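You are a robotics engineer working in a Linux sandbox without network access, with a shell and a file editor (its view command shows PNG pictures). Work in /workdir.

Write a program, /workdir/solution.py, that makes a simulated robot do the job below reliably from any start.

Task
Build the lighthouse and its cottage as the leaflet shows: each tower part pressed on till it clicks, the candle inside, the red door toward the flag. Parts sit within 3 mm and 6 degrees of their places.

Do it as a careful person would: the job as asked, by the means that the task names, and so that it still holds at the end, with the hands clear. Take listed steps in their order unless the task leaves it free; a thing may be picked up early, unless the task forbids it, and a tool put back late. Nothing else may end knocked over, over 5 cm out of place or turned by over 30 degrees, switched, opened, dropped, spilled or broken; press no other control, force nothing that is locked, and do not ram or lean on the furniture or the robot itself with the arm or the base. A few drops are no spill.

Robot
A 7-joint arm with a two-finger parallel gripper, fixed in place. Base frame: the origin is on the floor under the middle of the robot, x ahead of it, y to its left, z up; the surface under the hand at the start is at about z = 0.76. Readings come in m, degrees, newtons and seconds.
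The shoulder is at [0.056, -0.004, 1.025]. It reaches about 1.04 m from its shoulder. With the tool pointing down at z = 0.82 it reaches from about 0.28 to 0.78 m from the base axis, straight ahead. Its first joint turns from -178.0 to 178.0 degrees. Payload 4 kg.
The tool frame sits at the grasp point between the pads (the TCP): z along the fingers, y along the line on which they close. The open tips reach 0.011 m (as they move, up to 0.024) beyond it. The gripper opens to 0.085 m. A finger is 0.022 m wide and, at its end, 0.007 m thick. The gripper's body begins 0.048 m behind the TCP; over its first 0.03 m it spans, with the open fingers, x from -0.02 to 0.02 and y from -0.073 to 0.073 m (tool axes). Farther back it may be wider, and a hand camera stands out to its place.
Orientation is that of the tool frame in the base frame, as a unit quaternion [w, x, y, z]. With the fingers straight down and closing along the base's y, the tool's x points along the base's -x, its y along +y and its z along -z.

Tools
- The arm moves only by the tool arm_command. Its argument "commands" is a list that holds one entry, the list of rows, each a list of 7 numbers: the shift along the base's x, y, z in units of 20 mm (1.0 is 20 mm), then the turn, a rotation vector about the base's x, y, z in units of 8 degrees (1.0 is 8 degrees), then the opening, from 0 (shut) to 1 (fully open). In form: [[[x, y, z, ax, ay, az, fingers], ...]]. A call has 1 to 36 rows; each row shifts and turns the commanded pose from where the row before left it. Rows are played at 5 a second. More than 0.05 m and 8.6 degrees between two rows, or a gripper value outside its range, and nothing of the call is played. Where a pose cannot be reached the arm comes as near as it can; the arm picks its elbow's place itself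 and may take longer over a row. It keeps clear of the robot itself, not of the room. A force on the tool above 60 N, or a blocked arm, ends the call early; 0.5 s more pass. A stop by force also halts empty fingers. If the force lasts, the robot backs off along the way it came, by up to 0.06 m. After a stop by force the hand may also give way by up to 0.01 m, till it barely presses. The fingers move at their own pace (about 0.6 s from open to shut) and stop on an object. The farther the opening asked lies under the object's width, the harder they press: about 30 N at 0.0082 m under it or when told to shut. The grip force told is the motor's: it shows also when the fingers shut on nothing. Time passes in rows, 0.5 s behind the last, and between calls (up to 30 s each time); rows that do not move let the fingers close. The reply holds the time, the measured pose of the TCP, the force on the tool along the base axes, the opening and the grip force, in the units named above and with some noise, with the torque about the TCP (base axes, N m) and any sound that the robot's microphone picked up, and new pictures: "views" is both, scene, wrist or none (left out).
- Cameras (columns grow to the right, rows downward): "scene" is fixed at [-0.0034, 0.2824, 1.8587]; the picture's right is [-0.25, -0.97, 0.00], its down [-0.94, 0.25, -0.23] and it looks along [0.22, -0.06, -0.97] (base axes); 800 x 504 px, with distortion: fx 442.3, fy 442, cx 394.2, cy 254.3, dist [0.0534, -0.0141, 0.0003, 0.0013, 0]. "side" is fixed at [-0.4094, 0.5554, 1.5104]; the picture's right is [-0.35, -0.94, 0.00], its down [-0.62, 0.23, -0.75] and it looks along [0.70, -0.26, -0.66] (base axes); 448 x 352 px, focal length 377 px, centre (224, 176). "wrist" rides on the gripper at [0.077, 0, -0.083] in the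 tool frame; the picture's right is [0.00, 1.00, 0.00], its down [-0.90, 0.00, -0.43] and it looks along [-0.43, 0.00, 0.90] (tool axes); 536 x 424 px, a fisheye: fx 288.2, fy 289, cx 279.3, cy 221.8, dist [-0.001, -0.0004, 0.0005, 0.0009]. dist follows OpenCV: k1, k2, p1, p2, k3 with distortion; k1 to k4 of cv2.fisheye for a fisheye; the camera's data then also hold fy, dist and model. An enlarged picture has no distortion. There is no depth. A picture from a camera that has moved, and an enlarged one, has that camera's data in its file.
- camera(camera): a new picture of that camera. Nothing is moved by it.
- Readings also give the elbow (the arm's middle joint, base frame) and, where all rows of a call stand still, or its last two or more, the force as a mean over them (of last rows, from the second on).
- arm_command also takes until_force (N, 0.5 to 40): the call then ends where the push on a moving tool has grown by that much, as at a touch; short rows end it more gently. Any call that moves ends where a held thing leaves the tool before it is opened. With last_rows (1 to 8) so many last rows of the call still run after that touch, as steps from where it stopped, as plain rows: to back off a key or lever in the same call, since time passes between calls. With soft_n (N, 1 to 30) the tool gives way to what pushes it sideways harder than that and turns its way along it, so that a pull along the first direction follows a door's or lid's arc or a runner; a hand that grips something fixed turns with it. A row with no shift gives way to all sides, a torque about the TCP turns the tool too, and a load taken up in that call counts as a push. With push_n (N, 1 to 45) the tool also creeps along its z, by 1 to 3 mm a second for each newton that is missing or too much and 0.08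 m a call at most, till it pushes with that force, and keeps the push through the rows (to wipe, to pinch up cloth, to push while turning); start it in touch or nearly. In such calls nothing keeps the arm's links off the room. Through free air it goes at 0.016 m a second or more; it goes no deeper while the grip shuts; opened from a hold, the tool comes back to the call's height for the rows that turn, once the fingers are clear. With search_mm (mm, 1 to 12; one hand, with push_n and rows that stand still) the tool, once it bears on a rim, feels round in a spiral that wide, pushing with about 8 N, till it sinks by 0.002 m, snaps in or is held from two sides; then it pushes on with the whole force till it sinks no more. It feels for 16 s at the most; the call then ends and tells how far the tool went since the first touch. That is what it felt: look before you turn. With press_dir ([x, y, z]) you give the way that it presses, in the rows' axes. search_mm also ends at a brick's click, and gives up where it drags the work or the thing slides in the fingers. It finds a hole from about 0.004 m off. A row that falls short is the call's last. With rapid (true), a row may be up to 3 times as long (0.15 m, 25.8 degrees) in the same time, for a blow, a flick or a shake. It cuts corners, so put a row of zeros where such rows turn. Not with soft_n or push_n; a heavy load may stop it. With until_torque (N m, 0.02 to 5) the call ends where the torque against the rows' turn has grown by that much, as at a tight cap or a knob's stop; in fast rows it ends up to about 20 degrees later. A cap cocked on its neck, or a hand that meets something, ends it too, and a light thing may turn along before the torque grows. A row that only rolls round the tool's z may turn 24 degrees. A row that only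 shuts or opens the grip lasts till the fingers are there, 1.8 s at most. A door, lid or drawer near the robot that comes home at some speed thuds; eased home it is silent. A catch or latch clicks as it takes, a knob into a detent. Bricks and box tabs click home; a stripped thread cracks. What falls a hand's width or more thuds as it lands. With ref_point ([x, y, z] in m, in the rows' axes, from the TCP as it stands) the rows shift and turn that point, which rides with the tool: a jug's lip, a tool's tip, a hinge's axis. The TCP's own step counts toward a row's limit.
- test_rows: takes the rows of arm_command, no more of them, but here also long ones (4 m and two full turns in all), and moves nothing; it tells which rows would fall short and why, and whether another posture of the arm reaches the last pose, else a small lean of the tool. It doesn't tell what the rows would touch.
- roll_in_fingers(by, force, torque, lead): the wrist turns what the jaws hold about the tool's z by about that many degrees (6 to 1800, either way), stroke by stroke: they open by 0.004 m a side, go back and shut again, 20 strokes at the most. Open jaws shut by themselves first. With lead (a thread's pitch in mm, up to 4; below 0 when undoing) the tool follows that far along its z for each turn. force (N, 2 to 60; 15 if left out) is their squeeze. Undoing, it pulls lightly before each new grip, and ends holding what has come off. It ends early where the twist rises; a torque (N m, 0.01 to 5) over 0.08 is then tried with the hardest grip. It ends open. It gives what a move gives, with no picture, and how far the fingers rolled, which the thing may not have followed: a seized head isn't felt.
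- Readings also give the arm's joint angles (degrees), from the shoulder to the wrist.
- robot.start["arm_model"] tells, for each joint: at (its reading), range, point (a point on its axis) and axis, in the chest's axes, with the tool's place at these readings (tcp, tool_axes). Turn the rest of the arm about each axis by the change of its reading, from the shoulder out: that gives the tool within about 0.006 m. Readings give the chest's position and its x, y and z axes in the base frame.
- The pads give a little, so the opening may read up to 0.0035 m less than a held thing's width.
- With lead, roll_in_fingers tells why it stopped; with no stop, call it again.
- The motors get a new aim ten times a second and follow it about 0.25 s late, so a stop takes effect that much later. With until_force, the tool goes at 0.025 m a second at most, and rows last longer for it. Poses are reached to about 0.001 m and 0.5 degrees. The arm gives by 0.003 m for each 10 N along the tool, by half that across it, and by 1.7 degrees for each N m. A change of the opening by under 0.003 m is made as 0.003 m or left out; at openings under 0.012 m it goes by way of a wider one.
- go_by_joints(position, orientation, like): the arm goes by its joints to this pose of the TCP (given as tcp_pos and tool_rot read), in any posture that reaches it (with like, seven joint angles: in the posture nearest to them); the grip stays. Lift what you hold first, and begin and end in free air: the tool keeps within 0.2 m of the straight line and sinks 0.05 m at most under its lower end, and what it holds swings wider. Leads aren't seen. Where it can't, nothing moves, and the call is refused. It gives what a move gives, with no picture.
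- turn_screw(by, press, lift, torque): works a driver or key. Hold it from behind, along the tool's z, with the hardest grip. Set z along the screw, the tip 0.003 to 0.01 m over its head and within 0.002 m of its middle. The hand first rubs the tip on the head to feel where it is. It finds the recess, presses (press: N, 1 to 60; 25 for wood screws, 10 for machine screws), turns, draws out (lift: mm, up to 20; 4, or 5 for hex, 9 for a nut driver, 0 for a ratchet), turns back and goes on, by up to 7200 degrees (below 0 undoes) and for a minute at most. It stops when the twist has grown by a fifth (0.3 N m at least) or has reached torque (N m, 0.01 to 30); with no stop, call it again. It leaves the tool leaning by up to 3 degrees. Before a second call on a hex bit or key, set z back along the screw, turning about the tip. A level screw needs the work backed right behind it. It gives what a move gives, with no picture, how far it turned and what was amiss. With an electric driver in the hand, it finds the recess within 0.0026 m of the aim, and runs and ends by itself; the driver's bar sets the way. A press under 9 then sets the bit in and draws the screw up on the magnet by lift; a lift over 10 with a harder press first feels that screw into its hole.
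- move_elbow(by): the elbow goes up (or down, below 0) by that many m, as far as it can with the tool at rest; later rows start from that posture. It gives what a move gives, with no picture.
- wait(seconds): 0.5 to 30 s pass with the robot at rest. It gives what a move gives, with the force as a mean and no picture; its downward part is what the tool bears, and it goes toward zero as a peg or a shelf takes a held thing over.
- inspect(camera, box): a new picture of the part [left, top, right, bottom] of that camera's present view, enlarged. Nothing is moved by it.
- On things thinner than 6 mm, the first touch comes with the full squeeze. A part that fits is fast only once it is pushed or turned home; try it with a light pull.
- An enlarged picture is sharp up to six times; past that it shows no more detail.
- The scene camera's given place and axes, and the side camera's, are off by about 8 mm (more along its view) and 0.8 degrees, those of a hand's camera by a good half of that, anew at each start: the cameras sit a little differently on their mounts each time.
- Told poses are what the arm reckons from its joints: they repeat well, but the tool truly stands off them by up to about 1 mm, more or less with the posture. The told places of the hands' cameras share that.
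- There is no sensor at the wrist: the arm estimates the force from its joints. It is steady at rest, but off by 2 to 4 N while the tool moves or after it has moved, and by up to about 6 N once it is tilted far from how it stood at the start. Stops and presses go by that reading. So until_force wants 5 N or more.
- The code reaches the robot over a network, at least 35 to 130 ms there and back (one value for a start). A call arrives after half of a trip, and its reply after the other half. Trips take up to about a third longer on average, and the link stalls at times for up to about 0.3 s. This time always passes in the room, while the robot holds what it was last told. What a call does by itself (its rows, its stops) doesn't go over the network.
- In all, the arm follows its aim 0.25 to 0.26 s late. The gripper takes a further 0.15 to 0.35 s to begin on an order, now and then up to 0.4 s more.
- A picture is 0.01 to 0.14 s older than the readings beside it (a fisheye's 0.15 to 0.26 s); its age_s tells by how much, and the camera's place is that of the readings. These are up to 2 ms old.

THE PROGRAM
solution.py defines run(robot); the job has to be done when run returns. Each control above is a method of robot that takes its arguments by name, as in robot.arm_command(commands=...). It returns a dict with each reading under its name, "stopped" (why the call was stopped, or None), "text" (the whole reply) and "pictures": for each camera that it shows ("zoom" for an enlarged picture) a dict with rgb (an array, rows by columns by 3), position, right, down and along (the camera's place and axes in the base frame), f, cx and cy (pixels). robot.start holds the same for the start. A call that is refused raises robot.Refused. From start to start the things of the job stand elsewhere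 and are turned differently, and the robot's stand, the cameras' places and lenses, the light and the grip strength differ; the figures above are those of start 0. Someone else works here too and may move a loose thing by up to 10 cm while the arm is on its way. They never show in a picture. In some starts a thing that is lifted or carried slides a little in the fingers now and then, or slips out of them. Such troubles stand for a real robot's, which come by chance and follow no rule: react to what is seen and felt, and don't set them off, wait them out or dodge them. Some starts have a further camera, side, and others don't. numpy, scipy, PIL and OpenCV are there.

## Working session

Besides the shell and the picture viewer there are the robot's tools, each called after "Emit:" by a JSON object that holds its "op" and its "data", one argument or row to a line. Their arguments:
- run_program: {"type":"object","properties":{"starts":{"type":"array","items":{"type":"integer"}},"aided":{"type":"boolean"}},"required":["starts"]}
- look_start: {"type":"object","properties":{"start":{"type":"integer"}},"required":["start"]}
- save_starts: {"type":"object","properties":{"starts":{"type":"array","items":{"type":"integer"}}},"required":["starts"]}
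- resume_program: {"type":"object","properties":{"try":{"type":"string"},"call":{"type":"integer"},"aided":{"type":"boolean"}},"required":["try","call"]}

Start 0 reads:
clock: 0.0
tcp_pos: [0.4594, 0.0157, 1.1127]
tool_rot: [0.0, -0.001, 1.0, 0.0]
contact_force: [0.0, 0.0, 0.0]
moment: [0.0, 0.0, 0.0]
finger_gap: 0.0851
finger_force: 0.0
joint angles: [-45.9, 33.0, -86.2, 79.4, 33.2, 96.8, 145.0]
elbow: [0.2082, -0.168, 1.3809]
chest position: [-0.0, -0.0001, 1.0249]
chest axes: [[1.0, 0.0004, 0.0], [-0.0004, 1.0, 0.0], [0.0, 0.0, 1.0]]
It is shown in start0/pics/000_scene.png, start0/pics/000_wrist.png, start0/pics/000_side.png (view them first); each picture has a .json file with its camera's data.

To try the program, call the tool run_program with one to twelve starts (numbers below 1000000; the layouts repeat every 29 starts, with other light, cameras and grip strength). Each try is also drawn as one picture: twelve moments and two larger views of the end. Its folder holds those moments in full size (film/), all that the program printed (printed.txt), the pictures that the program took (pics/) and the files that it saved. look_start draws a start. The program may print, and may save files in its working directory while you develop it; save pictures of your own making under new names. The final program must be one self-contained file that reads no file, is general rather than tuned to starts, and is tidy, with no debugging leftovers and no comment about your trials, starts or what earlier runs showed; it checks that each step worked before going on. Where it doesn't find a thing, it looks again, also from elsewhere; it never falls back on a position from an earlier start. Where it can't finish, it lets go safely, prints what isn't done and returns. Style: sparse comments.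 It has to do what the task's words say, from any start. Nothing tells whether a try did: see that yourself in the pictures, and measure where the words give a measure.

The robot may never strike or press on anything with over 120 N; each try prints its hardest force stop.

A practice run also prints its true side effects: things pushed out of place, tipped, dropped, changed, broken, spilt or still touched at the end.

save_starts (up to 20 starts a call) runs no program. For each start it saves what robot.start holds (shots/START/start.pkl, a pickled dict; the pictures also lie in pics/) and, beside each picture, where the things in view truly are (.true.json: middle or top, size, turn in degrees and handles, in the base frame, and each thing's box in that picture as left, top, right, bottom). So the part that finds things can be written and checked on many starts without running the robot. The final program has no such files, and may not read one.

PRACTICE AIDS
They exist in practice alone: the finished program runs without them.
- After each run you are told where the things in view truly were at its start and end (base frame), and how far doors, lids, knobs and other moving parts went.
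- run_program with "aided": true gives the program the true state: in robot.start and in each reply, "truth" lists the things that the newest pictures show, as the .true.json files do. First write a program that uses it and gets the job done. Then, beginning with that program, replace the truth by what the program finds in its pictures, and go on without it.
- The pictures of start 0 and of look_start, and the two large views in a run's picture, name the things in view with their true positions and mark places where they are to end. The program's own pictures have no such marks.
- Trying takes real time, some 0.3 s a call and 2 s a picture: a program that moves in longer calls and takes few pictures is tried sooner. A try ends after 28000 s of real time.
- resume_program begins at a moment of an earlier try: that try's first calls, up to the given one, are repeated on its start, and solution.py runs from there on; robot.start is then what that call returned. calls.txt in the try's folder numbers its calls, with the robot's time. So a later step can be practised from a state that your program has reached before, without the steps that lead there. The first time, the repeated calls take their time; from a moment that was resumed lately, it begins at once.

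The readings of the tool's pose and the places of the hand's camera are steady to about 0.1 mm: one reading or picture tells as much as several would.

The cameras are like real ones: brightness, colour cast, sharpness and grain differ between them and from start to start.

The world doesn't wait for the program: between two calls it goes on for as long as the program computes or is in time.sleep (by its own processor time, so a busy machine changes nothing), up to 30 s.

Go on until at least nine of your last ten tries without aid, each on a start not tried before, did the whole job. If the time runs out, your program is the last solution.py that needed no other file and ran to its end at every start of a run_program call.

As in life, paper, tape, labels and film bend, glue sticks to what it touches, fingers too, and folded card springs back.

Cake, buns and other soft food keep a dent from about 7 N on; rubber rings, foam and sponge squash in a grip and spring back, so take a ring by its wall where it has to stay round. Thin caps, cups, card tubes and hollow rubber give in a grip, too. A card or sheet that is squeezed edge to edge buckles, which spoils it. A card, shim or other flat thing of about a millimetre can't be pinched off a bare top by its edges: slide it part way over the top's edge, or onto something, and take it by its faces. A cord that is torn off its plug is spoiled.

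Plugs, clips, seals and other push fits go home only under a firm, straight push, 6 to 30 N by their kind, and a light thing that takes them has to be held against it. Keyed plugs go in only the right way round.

```bash
cd /workdir; ls -laR . | head -50; cat start0/pics/*.json; python3 -c "import numpy, scipy, cv2, PIL; print(numpy.__version__, scipy.__version__, cv2.__version__, PIL.__version__)"; nproc; free -g
```

```text
.:
total 16
drwxr-xr-x  4 agent agent 4096 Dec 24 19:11 .
drwxr-xr-x 22 root  root  4096 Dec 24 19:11 ..
drwxr-xr-x  2 agent agent 4096 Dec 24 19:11 pics
drwxr-xr-x  3 agent agent 4096 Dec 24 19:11 start0

./pics:
total 8
drwxr-xr-x 2 agent agent 4096 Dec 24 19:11 .
drwxr-xr-x 4 agent agent 4096 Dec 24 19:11 ..

./start0:
total 12
drwxr-xr-x 3 agent agent 4096 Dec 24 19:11 .
drwxr-xr-x 4 agent agent 4096 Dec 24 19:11 ..
drwxr-xr-x 2 agent agent 4096 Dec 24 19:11 pics

./start0/pics:
total 1368
drwxr-xr-x 2 agent agent   4096 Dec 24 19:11 .
drwxr-xr-x 3 agent agent   4096 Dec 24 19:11 ..
-rw-r--r-- 1 agent agent    278 Jan  1  1970 000_scene.json
-rw-r--r-- 1 agent agent 698979 Jan  1  1970 000_scene.png
-rw-r--r-- 1 agent agent    199 Jan  1  1970 000_side.json
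-rw-r--r-- 1 agent agent 289899 Jan  1  1970 000_side.png
-rw-r--r-- 1 agent agent    271 Jan  1  1970 000_wrist.json
-rw-r--r-- 1 agent agent 386270 Jan  1  1970 000_wrist.png
{"position": [-0.0034, 0.2824, 1.8587], "right": [-0.2521, -0.9677, 0.0], "down": [-0.9421, 0.2454, -0.2283], "along": [0.2209, -0.0576, -0.9736], "f": 442.3, "cx": 394.2, "cy": 254.3, "fy": 442.0, "dist": [0.0534, -0.0141, 0.0003, 0.0013, 0], "model": "radial", "age_s": 0.112}{"position": [-0.4094, 0.5554, 1.5104], "right": [-0.3468, -0.938, 0.0], "down": [-0.6196, 0.2291, -0.7507], "along": [0.7041, -0.2603, -0.6606], "f": 377.2, "cx": 224.0, "cy": 176.0, "age_s": 0.083}{"position": [0.3833, 0.0153, 1.196], "right": [-0.0015, 1.0, -0.0003], "down": [0.9025, 0.0015, 0.4306], "along": [0.4306, 0.0004, -0.9025], "f": 288.2, "cx": 279.3, "cy": 221.8, "fy": 289.0, "dist": [-0.001, -0.0004, 0.0005, 0.0009], "model": "fisheye", "age_s": 0.197}2.3.5 1.16.1 4.12.0 12.3.0
2
               total        used        free      shared  buff/cache   available
Mem:               3           0           3           0           0           3
Swap:              0           0           0
```

View /workdir/start0/pics/000_scene.png

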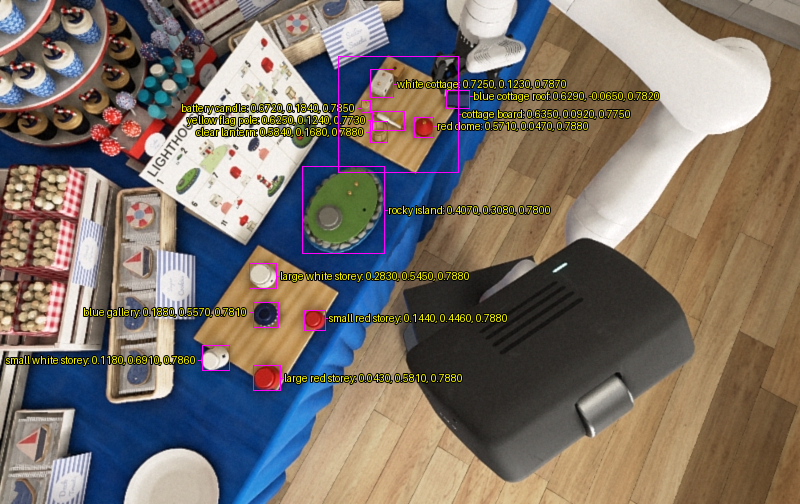

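View /workdir/start0/pics/000_wrist.png

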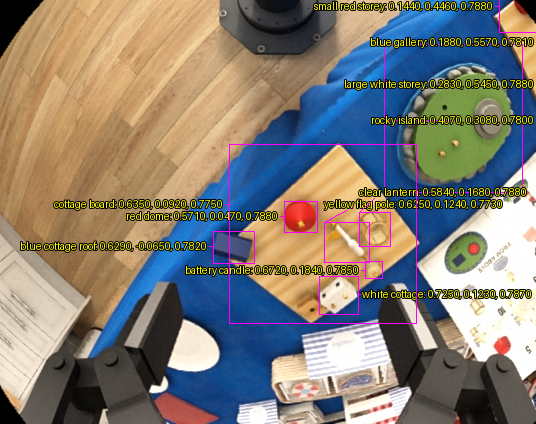

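View /workdir/start0/pics/000_side.png

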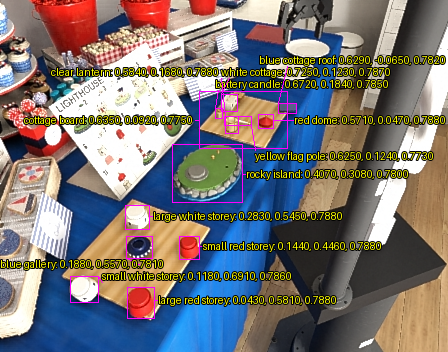

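Emit:
{"op": "save_starts", "data": {
  "starts": [0,1,2,3,4,5,6,7,8,9,10,11,12,13,14,15,16,17,18,19]
}}

```text
shots/0: start.pkl, pics/000_scene.true.json, pics/000_wrist.true.json, pics/000_side.true.json
shots/1: start.pkl, pics/000_scene.true.json, pics/000_wrist.true.json, pics/000_side.true.json
shots/2: start.pkl, pics/000_scene.true.json, pics/000_wrist.true.json, pics/000_side.true.json
shots/3: start.pkl, pics/000_scene.true.json, pics/000_wrist.true.json, pics/000_side.true.json
shots/4: start.pkl, pics/000_scene.true.json, pics/000_wrist.true.json, pics/000_side.true.json
shots/5: start.pkl, pics/000_scene.true.json, pics/000_wrist.true.json, pics/000_side.true.json
shots/6: start.pkl, pics/000_scene.true.json, pics/000_wrist.true.json, pics/000_side.true.json
shots/7: start.pkl, pics/000_scene.true.json, pics/000_wrist.true.json, pics/000_side.true.json
shots/8: start.pkl, pics/000_scene.true.json, pics/000_wrist.true.json, pics/000_side.true.json
shots/9: start.pkl, pics/000_scene.true.json, pics/000_wrist.true.json, pics/000_side.true.json
shots/10: start.pkl, pics/000_scene.true.json, pics/000_wrist.true.json, pics/000_side.true.json
shots/11: start.pkl, pics/000_scene.true.json, pics/000_wrist.true.json, pics/000_side.true.json
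shots/12: start.pkl, pics/000_scene.true.json, pics/000_wrist.true.json, pics/000_side.true.json
shots/13: start.pkl, pics/000_scene.true.json, pics/000_wrist.true.json, pics/000_side.true.json
shots/14: start.pkl, pics/000_scene.true.json, pics/000_wrist.true.json, pics/000_side.true.json
shots/15: start.pkl, pics/000_scene.true.json, pics/000_wrist.true.json, pics/000_side.true.json
shots/16: start.pkl, pics/000_scene.true.json, pics/000_wrist.true.json, pics/000_side.true.json
shots/17: start.pkl, pics/000_scene.true.json, pics/000_wrist.true.json, pics/000_side.true.json
shots/18: start.pkl, pics/000_scene.true.json, pics/000_wrist.true.json, pics/000_side.true.json
shots/19: start.pkl, pics/000_scene.true.json, pics/000_wrist.true.json, pics/000_side.true.json
```

Emit:
{"op": "look_start", "data": {
  "start": 1
}}

```text
clock: 0.0
tcp_pos: [0.012, 0.4595, 1.0147]
tool_rot: [0.0, -0.001, 1.0, 0.001]
contact_force: [0.0, 0.0, 0.0]
moment: [0.0, 0.0, 0.0]
finger_gap: 0.0851
finger_force: 0.1
joint angles: [95.2, 22.4, -0.8, 84.1, 0.4, 73.4, 84.0]
elbow: [0.051, 0.1601, 1.4141]
chest position: [-0.0001, 0.0002, 1.0249]
chest axes: [[1.0, 0.0004, 0.0], [-0.0004, 1.0, 0.0], [0.0, 0.0, 1.0]]
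pictures: runs/002_start1/pics/000_scene.png, runs/002_start1/pics/000_wrist.png, runs/002_start1/pics/000_side.png
```

```bash
cd /workdir; ls -R shots/0 runs; cat shots/0/pics/000_scene.true.json; echo; python3 -c "
import pickle
d=pickle.load(open('shots/0/start.pkl','rb'))
for k,v in d.items():
    if k=='pictures':
        for c,p in v.items():
            print(c,{a:(b if a!='rgb' else b.shape) for a,b in p.items()})
    else: print(k,':',v)
"
```

```text
runs:
002_start1

runs/002_start1:
pics

runs/002_start1/pics:
000_scene.json
000_scene.png
000_side.json
000_side.png
000_wrist.json
000_wrist.png

shots/0:
pics
start.pkl

shots/0/pics:
000_scene.json
000_scene.png
000_scene.true.json
000_side.json
000_side.png
000_side.true.json
000_wrist.json
000_wrist.png
000_wrist.true.json
{"time_s": 0.0, "things": [{"name": "rocky island", "centre": [0.407, 0.308, 0.78], "size": [0.255, 0.184, 0.041], "yaw": -50.0, "tilt": 0, "foot_top_z": [0.76, 0.801], "box": [302, 166, 384, 253]}, {"name": "battery candle", "centre": [0.672, 0.184, 0.785], "size": [0.024, 0.024, 0.033], "yaw": 149.0, "tilt": 0, "foot_top_z": [0.769, 0.802], "box": [361, 100, 370, 112]}, {"name": "white cottage", "centre": [0.725, 0.123, 0.787], "size": [0.056, 0.04, 0.037], "yaw": 138.0, "tilt": 0, "foot_top_z": [0.769, 0.806], "box": [370, 69, 393, 97]}, {"name": "blue cottage roof", "centre": [0.629, -0.065, 0.782], "size": [0.06, 0.044, 0.026], "yaw": 73.0, "tilt": 0, "foot_top_z": [0.769, 0.795], "box": [446, 90, 469, 108]}, {"name": "yellow flag pole", "centre": [0.625, 0.124, 0.773], "size": [0.04, 0.013, 0.099], "yaw": -46.0, "tilt": 90, "foot_top_z": [0.764, 0.783], "box": [372, 111, 404, 130]}, {"name": "large white storey", "centre": [0.283, 0.545, 0.788], "size": [0.058, 0.058, 0.039], "yaw":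 -46.0, "tilt": 0, "foot_top_z": [0.769, 0.808], "box": [249, 263, 276, 288]}, {"name": "large red storey", "centre": [0.043, 0.581, 0.788], "size": [0.054, 0.054, 0.039], "yaw": 36.0, "tilt": 0, "foot_top_z": [0.769, 0.808], "box": [253, 365, 280, 390]}, {"name": "small white storey", "centre": [0.118, 0.691, 0.786], "size": [0.05, 0.05, 0.039], "yaw": 85.0, "tilt": 18, "foot_top_z": [0.757, 0.816], "box": [202, 345, 229, 370]}, {"name": "small red storey", "centre": [0.144, 0.446, 0.788], "size": [0.046, 0.046, 0.039], "yaw": 69.0, "tilt": 0, "foot_top_z": [0.769, 0.808], "box": [304, 310, 325, 330]}, {"name": "blue gallery", "centre": [0.188, 0.557, 0.781], "size": [0.058, 0.058, 0.025], "yaw": -46.0, "tilt": 0, "foot_top_z": [0.769, 0.794], "box": [253, 302, 278, 327]}, {"name": "clear lantern", "centre": [0.584, 0.168, 0.788], "size": [0.042, 0.042, 0.038], "yaw": -144.0, "tilt": 0, "foot_top_z": [0.769, 0.807], "box": [370, 121, 387, 142]}, {"name": "red dome", "centre": [0.571, 0.047, 0.788], "size": [0.051, 0.051, 0.038], "yaw": 141.0, "tilt": 0, "foot_top_z": [0.769, 0.807], "box": [414, 117, 433, 137]}, {"name": "cottage board", "centre": [0.635, 0.092, 0.775], "size": [0.27, 0.24, 0.031], "yaw": -45.0, "tilt": 0, "foot_top_z": [0.76, 0.791], "box": [338, 56, 458, 172]}]}
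stopped : None
text : clock: 0.0
tcp_pos: [0.4594, 0.0157, 1.1127]
tool_rot: [0.0, -0.001, 1.0, 0.0]
contact_force: [0.0, 0.0, 0.0]
moment: [0.0, 0.0, 0.0]
finger_gap: 0.0851
finger_force: 0.0
joint angles: [-45.9, 33.0, -86.2, 79.4, 33.2, 96.8, 145.0]
elbow: [0.2082, -0.168, 1.3809]
chest position: [-0.0, -0.0001, 1.0249]
chest axes: [[1.0, 0.0004, 0.0], [-0.0004, 1.0, 0.0], [0.0, 0.0, 1.0]]
clock : 0.0
tcp_pos : [0.4594, 0.0157, 1.1127]
tool_rot : [0.0, -0.001, 1.0, 0.0]
contact_force : [0.0, 0.0, 0.0]
moment : [0.0, 0.0, 0.0]
finger_gap : 0.0851
finger_force : 0.0
joint angles : [-45.9, 33.0, -86.2, 79.4, 33.2, 96.8, 145.0]
elbow : [0.2082, -0.168, 1.3809]
chest position : [-0.0, -0.0001, 1.0249]
chest axes : [[1.0, 0.0004, 0.0], [-0.0004, 1.0, 0.0], [0.0, 0.0, 1.0]]
scene {'position': array([-0.0034,  0.2824,  1.8587]), 'right': array([-0.2521, -0.9677,  0.    ]), 'down': array([-0.9421,  0.2454, -0.2283]), 'along': array([ 0.2209, -0.0576, -0.9736]), 'f': 442.3, 'cx': 394.2, 'cy': 254.3, 'fy': 442.0, 'dist': array([ 0.0534, -0.0141,  0.0003,  0.0013,  0.    ]), 'model': 'radial', 'age_s': 0.112, 'rgb': (504, 800, 3)}
wrist {'position': array([0.3833, 0.0153, 1.196 ]), 'right': array([-1.5e-03,  1.0e+00, -3.0e-04]), 'down': array([0.9025, 0.0015, 0.4306]), 'along': array([ 4.306e-01,  4.000e-04, -9.025e-01]), 'f': 288.2, 'cx': 279.3, 'cy': 221.8, 'fy': 289.0, 'dist': array([-0.001 , -0.0004,  0.0005,  0.0009]), 'model': 'fisheye', 'age_s': 0.197, 'rgb': (424, 536, 3)}
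side {'position': array([-0.4094,  0.5554,  1.5104]), 'right': array([-0.3468, -0.938 ,  0.    ]), 'down': array([-0.6196,  0.2291, -0.7507]), 'along': array([ 0.7041, -0.2603, -0.6606]), 'f': 377.2, 'cx': 224.0, 'cy': 176.0, 'age_s': 0.083, 'rgb': (352, 448, 3)}
arm_model : {'at': [-45.89, 32.97, -86.2, 79.36, 33.17, 96.83, 144.96], 'range': [[-175.0, 175.0], [-126.0, 126.0], [-175.0, 175.0], [2.0, 145.0], [-175.0, 175.0], [-117.0, 117.0], [-175.0, 175.0]], 'point': [[0.06, 0.0, -0.1284], [0.0561, -0.0037, 0.0], [0.1312, -0.0904, 0.1765], [0.2075, -0.1684, 0.3565], [0.3734, -0.0453, 0.3848], [0.4593, 0.0154, 0.3975], [0.4593, 0.0155, 0.23]], 'axis': [[0.0, 0.0, 1.0], [0.718, 0.696, 0.0], [-0.3787, 0.3907, -0.839], [-0.535, 0.6473, 0.5429], [-0.8121, -0.5711, -0.1195], [-0.5752, 0.818, -0.0003], [-0.0006, -0.0001, 1.0]], 'slides': [False, False, False, False, False, False, False], 'tcp': [0.4594, 0.0155, 0.088], 'tool_axes': [[-1.0, -0.0012, -0.0006], [-0.0012, 1.0, 0.0001], [0.0006, 0.0001, -1.0]]}
```

View /workdir/runs/002_start1/pics/000_scene.png

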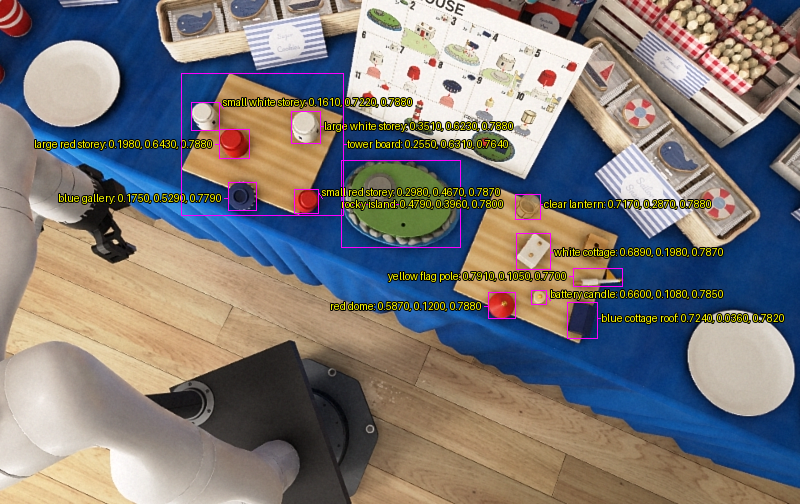

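```bash
cd /workdir; cat > tab.py <<'E'
import json,pickle,sys,glob
import numpy as np
for s in range(int(sys.argv[1]),int(sys.argv[2])):
    d=pickle.load(open(f'shots/{s}/start.pkl','rb'))
    T={}
    for f in glob.glob(f'shots/{s}/pics/*.true.json'):
        for t in json.load(open(f))['things']: T[t['name']]=t
    print('==',s,d['tcp_pos'],d['joint angles'],list(d['pictures']),d['pictures']['scene']['position'],d['pictures']['scene']['f'])
    print('  ',' | '.join(f"{n.replace(' storey','').replace('cottage ','c')[:12]} {t['centre'][0]:.2f},{t['centre'][1]:.2f},{t['centre'][2]:.3f} y{t['yaw']:.0f}"+(f" T{t['tilt']}" if t['tilt'] else '') for n,t in sorted(T.items())))
E
python3 tab.py 0 20
```

```text
== 0 [0.4594, 0.0157, 1.1127] [-45.9, 33.0, -86.2, 79.4, 33.2, 96.8, 145.0] ['scene', 'wrist', 'side'] [-0.0034  0.2824  1.8587] 442.3
   battery cand 0.67,0.18,0.785 y149 | blue croof 0.63,-0.07,0.782 y73 | blue gallery 0.19,0.56,0.781 y-46 | clear lanter 0.58,0.17,0.788 y-144 | cboard 0.64,0.09,0.775 y-45 | large red 0.04,0.58,0.788 y36 | large white 0.28,0.55,0.788 y-46 | red dome 0.57,0.05,0.788 y141 | rocky island 0.41,0.31,0.780 y-50 | small red 0.14,0.45,0.788 y69 | small white 0.12,0.69,0.786 y85 T18 | white cottag 0.72,0.12,0.787 y138 | yellow flag  0.62,0.12,0.773 y-46 T90
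== 1 [0.012, 0.4595, 1.0147] [95.2, 22.4, -0.8, 84.1, 0.4, 73.4, 84.0] ['scene', 'wrist', 'side'] [0.3212 0.0759 1.8876] 549.3
   battery cand 0.66,0.11,0.785 y155 | blue croof 0.72,0.04,0.782 y50 | blue gallery 0.17,0.53,0.779 y-133 T20 | clear lanter 0.72,0.29,0.788 y13 | large red 0.20,0.64,0.788 y170 | large white 0.35,0.62,0.788 y-43 | red dome 0.59,0.12,0.788 y-135 | rocky island 0.48,0.40,0.780 y-37 | small red 0.30,0.47,0.787 y-80 T22 | small white 0.16,0.72,0.788 y-149 | tower board 0.26,0.63,0.764 y-43 | white cottag 0.69,0.20,0.787 y-149 | yellow flag  0.79,0.10,0.770 y72 T90
== 2 [0.4435, 0.3133, 1.0495] [38.0, 26.0, -1.7, 72.1, 0.8, 81.9, 140.3] ['scene', 'wrist', 'side'] [-0.041   0.387   1.7931] 577.8
   battery cand 0.42,0.25,0.785 y-173 | blue croof 0.64,0.08,0.779 y42 T17 | blue gallery 0.14,0.65,0.781 y-50 | clear lanter 0.56,0.37,0.788 y-72 | cboard 0.58,0.22,0.775 y-47 | large red 0.17,0.53,0.788 y-135 | large white 0.23,0.63,0.788 y-50 | lighthouse l 0.56,0.60,0.893 y-45 | red dome 0.67,0.24,0.788 y-53 | rocky island 0.37,0.47,0.780 y-45 | small red 0.10,0.59,0.788 y-149 | small white 0.10,0.72,0.788 y-102 | white cottag 0.56,0.27,0.787 y146 | yellow flag  0.66,0.16,0.773 y-138 T90
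== 3 [0.4641, 0.1351, 1.0479] [-15.6, 23.8, -50.6, 85.3, 18.5, 79.6, 144.1] ['scene', 'wrist', 'side'] [ 0.4024 -0.0404  1.8734] 445.4
   battery cand 0.72,0.29,0.785 y-4 | blue croof 0.72,0.01,0.782 y163 | blue gallery 0.27,0.64,0.781 y-13 | clear lanter 0.53,0.15,0.784 y-12 T15 | cboard 0.73,0.14,0.775 y-45 | large red 0.18,0.52,0.788 y-112 | large white 0.34,0.56,0.788 y-102 | red dome 0.66,0.25,0.788 y56 | rocky island 0.48,0.36,0.780 y48 | small red 0.11,0.57,0.786 y151 T21 | small white 0.36,0.46,0.786 y-131 T16 | white cottag 0.75,0.17,0.787 y-10 | yellow flag  0.84,0.03,0.764 y174 T90
== 4 [0.2995, 0.348, 1.094] [58.2, 15.0, 4.0, 80.0, -1.1, 85.1, 125.6] ['scene', 'wrist', 'side'] [0.2124 0.2246 1.8661] 537.5
   battery cand 0.65,0.20,0.785 y131 | blue croof 0.69,0.04,0.782 y-88 | blue gallery 0.25,0.63,0.781 y-47 | clear lanter 0.70,0.24,0.788 y52 | large red 0.07,0.64,0.786 y87 T14 | large white 0.33,0.57,0.788 y77 | red dome 0.61,0.07,0.786 y-143 T18 | rocky island 0.47,0.39,0.780 y-23 | small red 0.24,0.46,0.788 y7 | small white 0.21,0.75,0.788 y-131 | tower board 0.25,0.63,0.764 y-47 | white cottag 0.77,0.14,0.787 y75 | yellow flag  0.61,0.17,0.773 y-149 T90
== 5 [0.0229, 0.4285, 1.0111] [94.0, 18.5, -1.0, 90.7, 0.3, 70.8, 84.9] ['scene', 'wrist', 'side'] [0.4359 0.5645 1.8539] 572.1
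   battery cand 0.60,0.16,0.785 y-63 | blue croof 0.72,0.11,0.782 y-49 | blue gallery 0.22,0.67,0.781 y-44 | clear lanter 0.59,0.31,0.788 y-80 | large red 0.13,0.71,0.788 y91 | large white 0.18,0.58,0.788 y116 | red dome 0.64,0.05,0.786 y-40 T17 | rocky island 0.42,0.43,0.780 y-44 | small red 0.30,0.55,0.786 y59 T22 | small white 0.09,0.64,0.788 y130 | tower board 0.22,0.67,0.764 y-44 | white cottag 0.70,0.28,0.787 y-128 | yellow flag  0.69,0.34,0.772 y149 T90
== 6 [0.4736, 0.0681, 1.0838] [-32.1, 26.9, -66.3, 80.8, 24.5, 87.8, 147.4] ['scene', 'wrist', 'side'] [0.0492 0.351  1.853 ] 419.5
   battery cand 0.48,0.17,0.785 y132 | blue croof 0.68,0.10,0.782 y118 | blue gallery 0.07,0.68,0.781 y-38 | clear lanter 0.53,0.26,0.785 y33 T23 | cboard 0.63,0.16,0.775 y-47 | large red 0.07,0.55,0.787 y-73 T17 | large white 0.30,0.56,0.788 y107 | red dome 0.52,0.12,0.788 y-162 | rocky island 0.41,0.41,0.780 y-44 | small red 0.00,0.63,0.786 y-9 T18 | small white 0.21,0.67,0.788 y-5 | white cottag 0.62,0.20,0.787 y-83 | yellow flag  0.70,0.24,0.773 y38 T90
== 7 [0.4553, 0.0647, 1.0748] [-34.4, 23.3, -64.3, 85.5, 20.9, 84.3, 149.9] ['scene', 'wrist', 'side'] [ 0.3665 -0.1648  2.1417] 609.0
   battery cand 0.77,0.21,0.785 y-67 | blue croof 0.73,0.02,0.782 y-136 | blue gallery 0.32,0.46,0.781 y35 | clear lanter 0.70,0.25,0.788 y-91 | cboard 0.73,0.14,0.775 y-47 | large red 0.12,0.63,0.786 y-57 T17 | large white 0.42,0.53,0.787 y-128 T16 | red dome 0.66,0.07,0.788 y-53 | rocky island 0.53,0.37,0.780 y-44 | small red 0.20,0.53,0.788 y-173 | small white 0.23,0.68,0.788 y90 | white cottag 0.74,0.16,0.787 y-65 | yellow flag  0.57,0.14,0.770 y-69 T90
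== 8 [0.0992, 0.3628, 1.086] [83.2, 7.4, -0.5, 91.1, 0.0, 81.5, 96.3] ['scene', 'wrist', 'side'] [0.2513 0.0511 1.8008] 479.8
   battery cand 0.61,0.24,0.785 y-54 | blue croof 0.64,0.17,0.781 y-104 T13 | blue gallery 0.12,0.66,0.781 y122 | clear lanter 0.53,0.31,0.788 y36 | large red 0.02,0.72,0.788 y-65 | large white 0.26,0.71,0.788 y-42 | red dome 0.50,0.21,0.788 y1 | rocky island 0.37,0.51,0.780 y-47 | small red 0.21,0.61,0.788 y124 | small white 0.16,0.78,0.788 y101 | white cottag 0.55,0.43,0.787 y-65 | yellow flag  0.63,0.36,0.770 y92 T90
== 9 [0.4481, 0.1656, 1.0684] [-9.4, 21.5, -47.4, 82.9, 15.8, 82.5, 142.0] ['scene', 'wrist', 'side'] [0.3355 0.0717 1.9181] 566.8
   battery cand 0.61,0.10,0.785 y-120 | blue croof 0.79,0.01,0.782 y170 | blue gallery 0.31,0.58,0.781 y-170 | clear lanter 0.72,0.25,0.788 y-127 | cboard 0.73,0.14,0.775 y-45 | large red 0.13,0.61,0.788 y63 | large white 0.41,0.52,0.787 y-70 T17 | red dome 0.67,0.09,0.788 y-45 | rocky island 0.51,0.35,0.780 y140 | small red 0.16,0.55,0.788 y-127 | small white 0.23,0.67,0.788 y-92 | white cottag 0.77,0.14,0.787 y78 | yellow flag  0.89,0.10,0.764 y119 T90
== 10 [0.002, 0.376, 1.0977] [98.0, 9.5, -0.7, 86.5, 0.2, 84.3, 81.3] ['scene', 'wrist', 'side'] [0.2823 0.2157 1.9298] 651.1
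   battery cand 0.74,0.04,0.785 y54 | blue croof 0.71,0.21,0.782 y87 | blue gallery 0.19,0.64,0.781 y160 | clear lanter 0.64,0.27,0.788 y95 | large red 0.35,0.53,0.785 y-38 T14 | large white 0.38,0.60,0.788 y119 | red dome 0.63,0.12,0.785 y6 T16 | rocky island 0.53,0.44,0.780 y-43 | small red 0.29,0.58,0.788 y-46 | small white 0.23,0.79,0.788 y158 | white cottag 0.78,0.30,0.787 y88 | yellow flag  0.86,0.13,0.766 y-82 T83
== 11 [0.3245, 0.3259, 1.0702] [51.3, 15.0, 0.7, 84.3, -0.2, 80.6, 129.5] ['scene', 'wrist', 'side'] [ 0.1806 -0.0296  2.1351] 668.9
   battery cand 0.71,0.01,0.785 y92 | blue croof 0.74,0.12,0.782 y135 | blue gallery 0.24,0.62,0.781 y-45 | clear lanter 0.63,0.32,0.786 y143 T25 | large red 0.15,0.66,0.788 y103 | large white 0.33,0.55,0.788 y-148 | red dome 0.75,0.23,0.788 y157 | rocky island 0.45,0.39,0.780 y-103 | small red 0.21,0.48,0.788 y103 | small white 0.18,0.58,0.788 y-53 | tower board 0.24,0.62,0.764 y-45 | white cottag 0.54,0.18,0.787 y-98 | yellow flag  0.66,0.21,0.773 y-83 T90
== 12 [0.3979, 0.182, 1.0506] [-1.7, 14.4, -38.2, 92.4, 9.2, 76.5, 142.3] ['scene', 'wrist', 'side'] [0.3667 0.0022 1.8204] 487.0
   battery cand 0.67,0.17,0.785 y-44 | blue croof 0.59,0.14,0.782 y89 | blue gallery 0.10,0.62,0.781 y44 | clear lanter 0.67,0.31,0.788 y42 | cboard 0.70,0.16,0.775 y-45 | large red 0.18,0.53,0.788 y35 | large white 0.25,0.64,0.788 y147 | red dome 0.59,0.26,0.786 y133 T17 | rocky island 0.49,0.43,0.780 y-42 | small red 0.27,0.48,0.788 y53 | small white 0.22,0.72,0.788 y38 | white cottag 0.72,0.07,0.787 y126 | yellow flag  0.66,0.20,0.773 y-104 T90
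== 13 [0.1663, 0.448, 1.0348] [77.0, 21.6, 0.8, 81.7, -0.3, 76.8, 103.7] ['scene', 'wrist', 'side'] [ 0.3173 -0.0354  1.8224] 483.9
   battery cand 0.64,0.09,0.785 y40 | blue croof 0.67,0.04,0.782 y-126 | blue gallery 0.17,0.62,0.781 y-45 | clear lanter 0.53,0.24,0.788 y-44 | large red 0.02,0.59,0.787 y-44 T19 | large white 0.19,0.43,0.784 y27 T10 | red dome 0.60,0.17,0.788 y69 | rocky island 0.40,0.37,0.780 y148 | small red 0.11,0.55,0.788 y-126 | small white 0.14,0.73,0.788 y57 | tower board 0.17,0.62,0.764 y-45 | white cottag 0.62,0.32,0.787 y-12 | yellow flag  0.58,0.08,0.773 y83 T90
== 14 [0.2153, 0.3085, 1.1099] [62.4, 4.4, -0.7, 90.2, 0.0, 85.4, 116.9] ['scene', 'wrist', 'side'] [-0.0534  0.1427  2.1799] 668.9
   battery cand 0.43,0.26,0.780 y51 T27 | blue croof 0.61,0.06,0.782 y-36 | blue gallery 0.14,0.66,0.781 y-45 | clear lanter 0.47,0.20,0.788 y-21 | large red 0.03,0.61,0.788 y-1 | large white 0.22,0.62,0.788 y-53 | red dome 0.54,0.16,0.788 y-147 | rocky island 0.32,0.41,0.780 y122 | small red 0.09,0.52,0.787 y-1 T23 | small white 0.13,0.75,0.788 y-45 | white cottag 0.67,0.26,0.787 y-67 | yellow flag  0.70,0.19,0.773 y-82 T90
== 15 [0.4524, 0.0847, 1.0319] [-31.5, 25.5, -63.9, 91.8, 23.3, 77.4, 144.4] ['scene', 'wrist', 'side'] [0.465  0.0783 1.8211] 399.3
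   battery cand 0.67,0.26,0.785 y140 | blue croof 0.76,0.15,0.782 y117 | blue gallery 0.26,0.66,0.781 y-79 | clear lanter 0.62,0.30,0.788 y-150 | cboard 0.69,0.23,0.775 y-46 | large red 0.13,0.71,0.788 y77 | large white 0.37,0.62,0.788 y-101 | red dome 0.63,0.15,0.788 y-8 | rocky island 0.46,0.44,0.780 y-38 | small red 0.26,0.52,0.786 y-111 T20 | small white 0.19,0.58,0.786 y-87 T16 | white cottag 0.72,0.09,0.787 y-37 | yellow flag  0.79,0.23,0.773 y-22 T90
== 16 [0.3648, 0.28, 1.0886] [37.0, 14.2, -7.2, 82.3, 1.8, 83.6, 135.9] ['scene', 'wrist', 'side'] [0.2695 0.1278 1.8974] 631.6
   battery cand 0.61,0.25,0.785 y17 | blue croof 0.48,0.32,0.780 y35 T15 | blue gallery 0.18,0.70,0.781 y-46 | clear lanter 0.70,0.12,0.786 y145 T25 | cboard 0.62,0.24,0.775 y-45 | large red 0.01,0.70,0.785 y-69 T14 | large white 0.27,0.66,0.788 y-50 | red dome 0.59,0.18,0.788 y-73 | rocky island 0.37,0.47,0.780 y-49 | small red 0.21,0.59,0.788 y96 | small white 0.10,0.60,0.786 y-155 T19 | white cottag 0.50,0.23,0.787 y-140 | yellow flag  0.79,0.23,0.764 y134 T90
== 17 [0.4305, 0.161, 1.1044] [0.2, 14.9, -31.1, 80.7, 7.6, 86.5, 149.1] ['scene', 'wrist', 'side'] [0.0295 0.3311 1.8457] 448.8
   battery cand 0.70,0.33,0.785 y72 | blue croof 0.58,0.10,0.780 y110 T13 | blue gallery 0.19,0.68,0.781 y-44 | clear lanter 0.51,0.31,0.788 y26 | cboard 0.62,0.24,0.775 y-45 | large red 0.04,0.67,0.788 y141 | large white 0.28,0.67,0.788 y-44 | red dome 0.52,0.16,0.785 y119 T16 | rocky island 0.42,0.45,0.780 y-128 | small red 0.25,0.61,0.788 y135 | small white 0.14,0.57,0.788 y64 | white cottag 0.63,0.24,0.787 y-134 | yellow flag  0.72,0.15,0.772 y-62 T90
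== 18 [0.1459, 0.3465, 1.0975] [75.3, 6.1, -0.6, 90.5, 0.1, 83.3, 104.1] ['scene', 'wrist', 'side'] [0.0382 0.3958 1.7761] 533.1
   battery cand 0.63,0.18,0.785 y87 | blue croof 0.68,0.21,0.782 y126 | blue gallery 0.34,0.56,0.781 y-179 | clear lanter 0.69,0.30,0.788 y3 | large red 0.24,0.59,0.788 y115 | large white 0.24,0.45,0.786 y-30 T14 | red dome 0.60,0.12,0.788 y63 | rocky island 0.47,0.41,0.780 y-42 | small red 0.14,0.55,0.785 y138 T17 | small white 0.20,0.75,0.788 y93 | tower board 0.25,0.62,0.764 y-43 | white cottag 0.75,0.26,0.787 y-138 | yellow flag  0.65,0.07,0.772 y-55 T90
== 19 [0.4358, 0.1466, 1.1135] [-6.1, 15.6, -37.2, 79.2, 9.4, 88.3, 149.6] ['scene', 'wrist', 'side'] [0.4426 0.2853 1.9076] 537.1
   battery cand 0.44,0.24,0.772 y-136 T91 | blue croof 0.69,0.04,0.780 y11 T12 | blue gallery 0.08,0.61,0.781 y-139 | clear lanter 0.56,-0.02,0.785 y137 T19 | cboard 0.58,0.14,0.775 y-44 | large red 0.19,0.47,0.788 y97 | large white 0.21,0.58,0.788 y51 | red dome 0.47,0.11,0.788 y-45 | rocky island 0.40,0.39,0.780 y-46 | small red 0.10,0.52,0.788 y109 | small white 0.08,0.72,0.786 y-121 T16 | white cottag 0.59,0.27,0.787 y-54 | yellow flag  0.61,0.07,0.773 y5 T90
```

```bash
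cd /workdir; cat > solution.py <<'E'
def run(robot):
    r=robot.inspect(camera="scene", box=[340,0,600,185])
    print(r['text'])
    print({k:v for k,v in r['pictures']['zoom'].items() if k!='rgb'}, r['pictures']['zoom']['rgb'].shape)
    r=robot.inspect(camera="scene", box=[345,0,475,85])
    r=robot.inspect(camera="scene", box=[460,20,600,110])
    r=robot.inspect(camera="scene", box=[340,60,470,150])
    r=robot.inspect(camera="scene", box=[430,90,570,185])
    r=robot.inspect(camera="scene", box=[330,150,470,250])
    r=robot.inspect(camera="scene", box=[445,185,635,345])
    r=robot.inspect(camera="scene", box=[175,65,350,220])
E
```

```text
(no output)
```

Emit:
{"op": "run_program", "data": {
  "starts": [1],
  "aided": true
}}

```text
start 1: the program ran to its end; ended at 1 s after 8 calls; force stops 0; side effects: none; picture: runs/003_start1/film.png
truly, at the start (base frame, m): rocky island middle [0.479, 0.396, 0.78], turned -37.0 degrees; battery candle middle [0.66, 0.108, 0.785], turned 155.0 degrees; white cottage middle [0.689, 0.198, 0.787], turned -149.0 degrees; blue cottage roof middle [0.724, 0.036, 0.782], turned 50.0 degrees; yellow flag pole middle [0.791, 0.105, 0.77], turned 72.0 degrees; large white storey middle [0.351, 0.623, 0.788], turned -43.0 degrees; large red storey middle [0.198, 0.643, 0.788], turned 170.0 degrees; small white storey middle [0.161, 0.722, 0.788], turned -149.0 degrees; small red storey middle [0.298, 0.467, 0.787], turned -80.0 degrees; blue gallery middle [0.175, 0.529, 0.779], turned -133.0 degrees; clear lantern middle [0.717, 0.287, 0.788], turned 13.0 degrees; red dome middle [0.587, 0.12, 0.788], turned -135.0 degrees; tower board middle [0.255, 0.631, 0.764], turned -43.0 degrees
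truly, at the end (base frame, m): rocky island middle [0.479, 0.396, 0.78], turned -37.0 degrees; battery candle middle [0.66, 0.108, 0.785], turned 155.0 degrees; white cottage middle [0.689, 0.198, 0.787], turned -149.0 degrees; blue cottage roof middle [0.724, 0.036, 0.782], turned 50.0 degrees; yellow flag pole middle [0.791, 0.105, 0.77], turned 72.0 degrees; large white storey middle [0.351, 0.623, 0.788], turned -43.0 degrees; large red storey middle [0.198, 0.643, 0.788], turned 170.0 degrees; small white storey middle [0.161, 0.722, 0.788], turned -149.0 degrees; small red storey middle [0.298, 0.467, 0.787], turned -80.0 degrees; blue gallery middle [0.175, 0.529, 0.779], turned -133.0 degrees; clear lantern middle [0.717, 0.287, 0.788], turned 13.0 degrees; red dome middle [0.587, 0.12, 0.788], turned -135.0 degrees; tower board middle [0.255, 0.631, 0.764], turned -43.0 degrees
2.76 times; it has an f, cx and cy of its own
{'position': array([0.3212, 0.0759, 1.8876]), 'right': array([ 0.9336, -0.3583,  0.    ]), 'down': array([-0.351 , -0.9146, -0.2007]), 'along': array([ 0.0719,  0.1874, -0.9796]), 'f': 1516.3, 'cx': 193.2, 'cy': 695.3, 'age_s': 0.03} (506, 800, 3)
```

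```bash
cd /workdir; ls -R runs/003_start1; cat runs/003_start1/calls.txt
```

```text
runs/003_start1:
calls.txt
film
film.png
pics
printed.txt
solution.py

runs/003_start1/film:
00_0s.png
01_0s.png
02_0s.png
03_0s.png
04_0s.png
05_0s.png
06_1s.png
07_1s.png
08_1s.png
09_1s.png
10_1s.png
11_1s.png

runs/003_start1/pics:
000_scene.json
000_scene.png
000_side.json
000_side.png
000_wrist.json
000_wrist.png
001_zoom.json
001_zoom.png
002_zoom.json
002_zoom.png
003_zoom.json
003_zoom.png
004_zoom.json
004_zoom.png
005_zoom.json
005_zoom.png
006_zoom.json
006_zoom.png
007_zoom.json
007_zoom.png
008_zoom.json
008_zoom.png
1 0.2 s inspect
2 0.3 s inspect
3 0.4 s inspect
4 0.4 s inspect
5 0.5 s inspect
6 0.5 s inspect
7 0.6 s inspect
8 0.6 s inspect
```

View /workdir/runs/003_start1/pics/001_zoom.png

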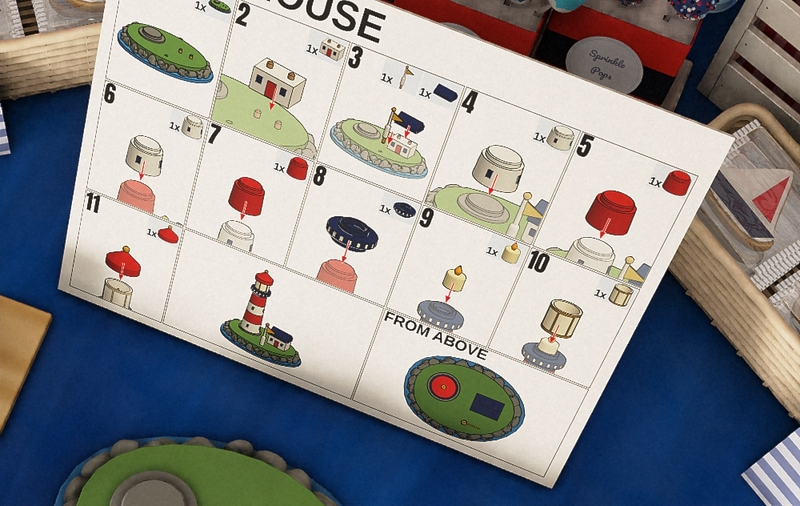

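View /workdir/runs/003_start1/pics/002_zoom.png

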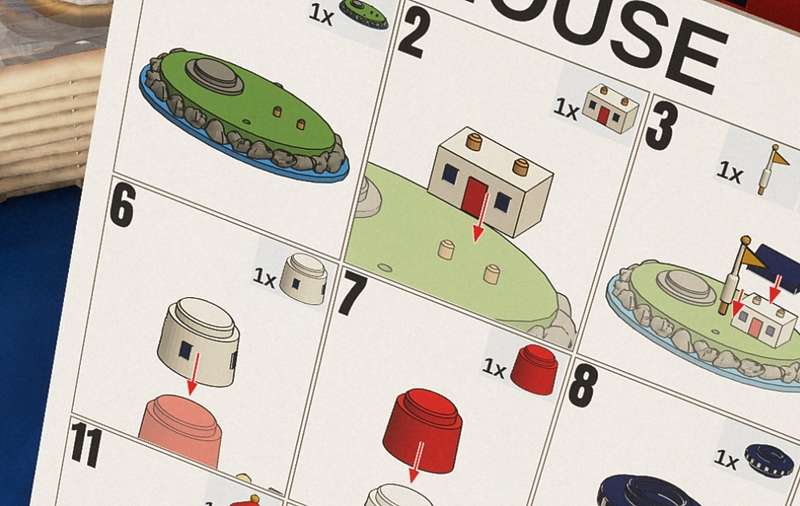

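View /workdir/runs/003_start1/pics/006_zoom.png

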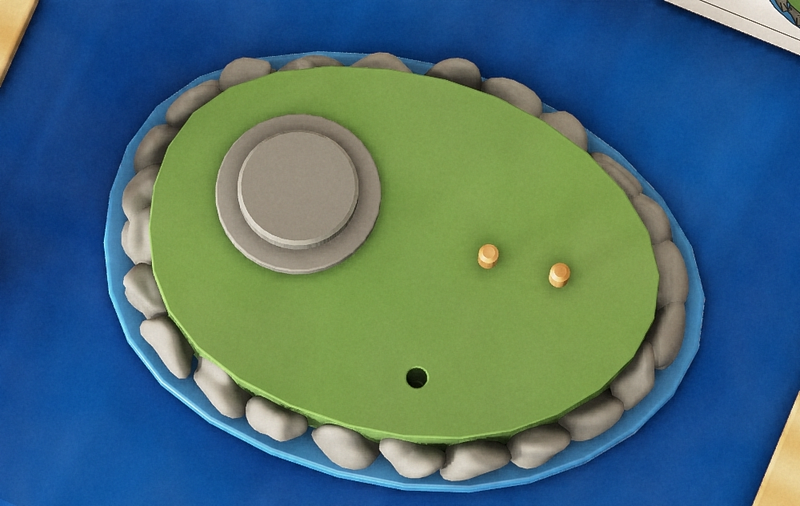

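View /workdir/runs/003_start1/pics/007_zoom.png

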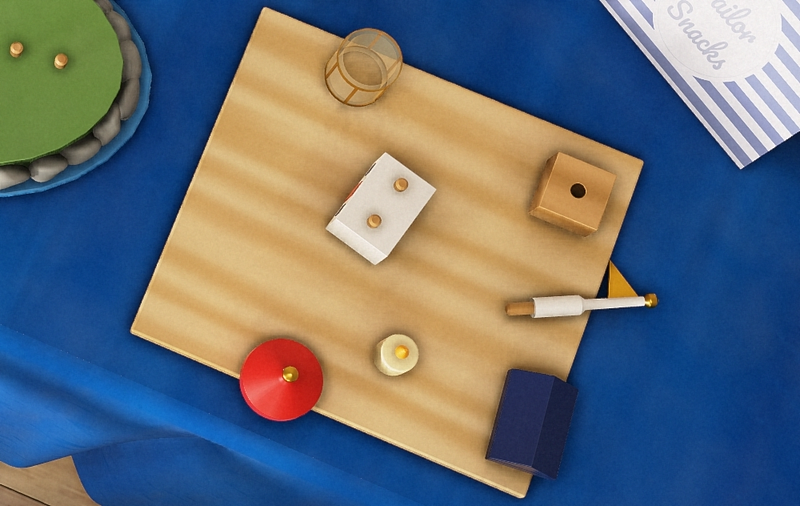

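View /workdir/runs/003_start1/pics/008_zoom.png

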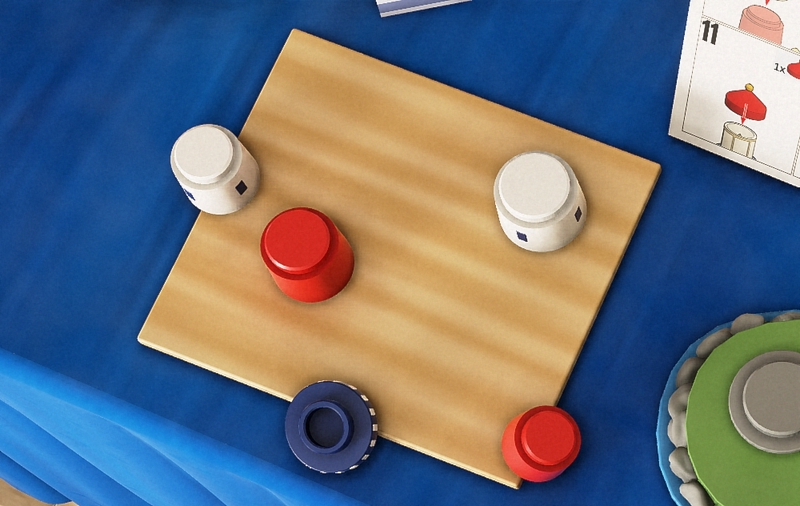

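View /workdir/runs/003_start1/film.png

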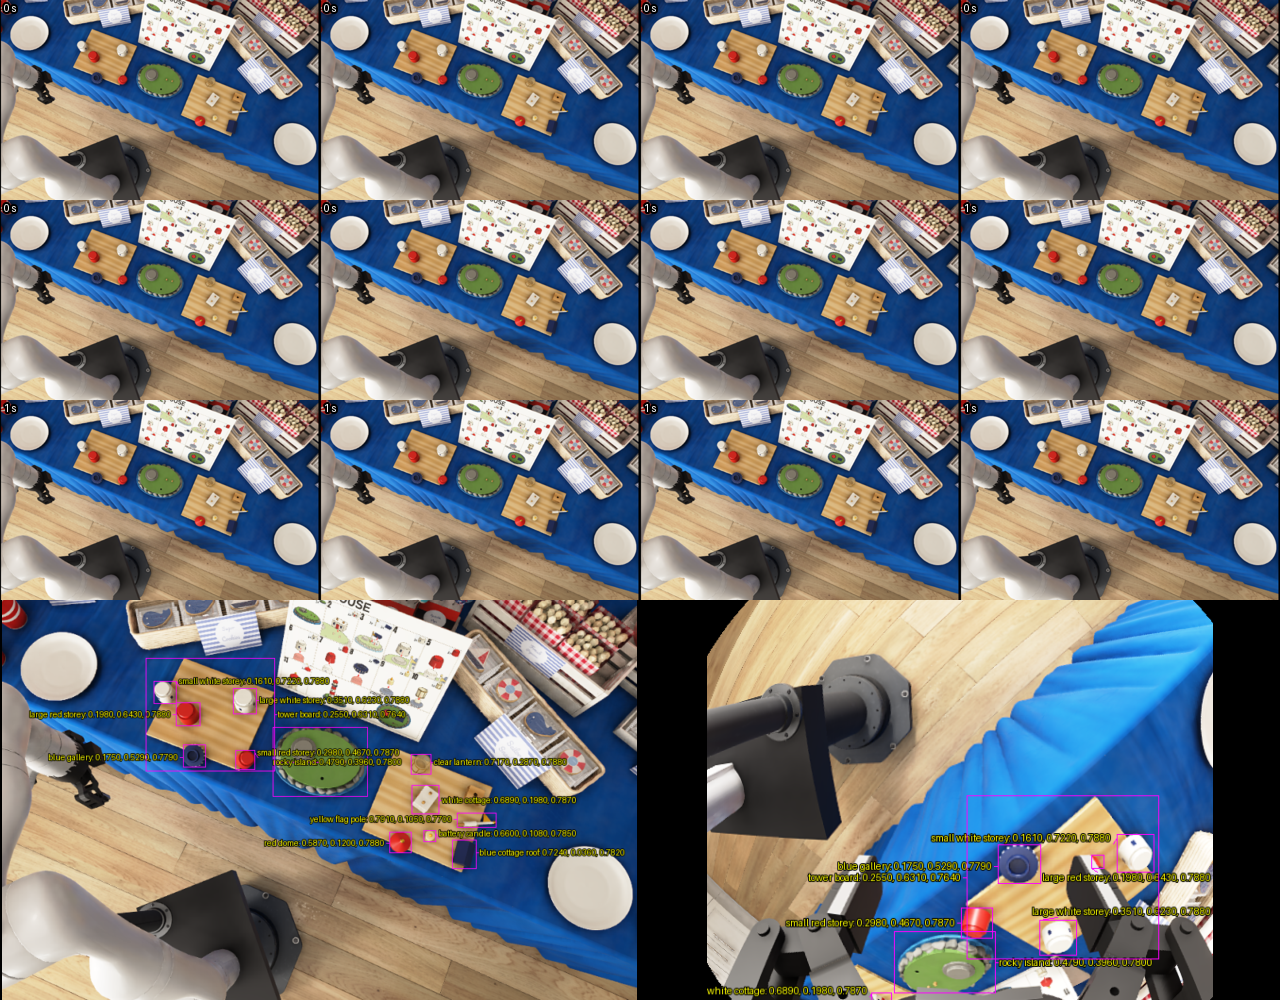

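```bash
cd /workdir; python3 -c "
from PIL import Image
ims=[Image.open(f'runs/003_start1/pics/00{i}_zoom.png') for i in (3,4,5)]
W=Image.new('RGB',(1600,1020))
W.paste(ims[0],(0,0));W.paste(ims[1],(800,0));W.paste(ims[2],(0,510))
W.save('pics/a.png')
W=Image.new('RGB',(1600,1512))
for i,s in enumerate((2,3,9,10,14,19)):
    W.paste(Image.open(f'shots/{s}/pics/000_scene.png'),(800*(i%2),504*(i//2)))
W.save('pics/b.png')
"
```

```text
(no output)
```

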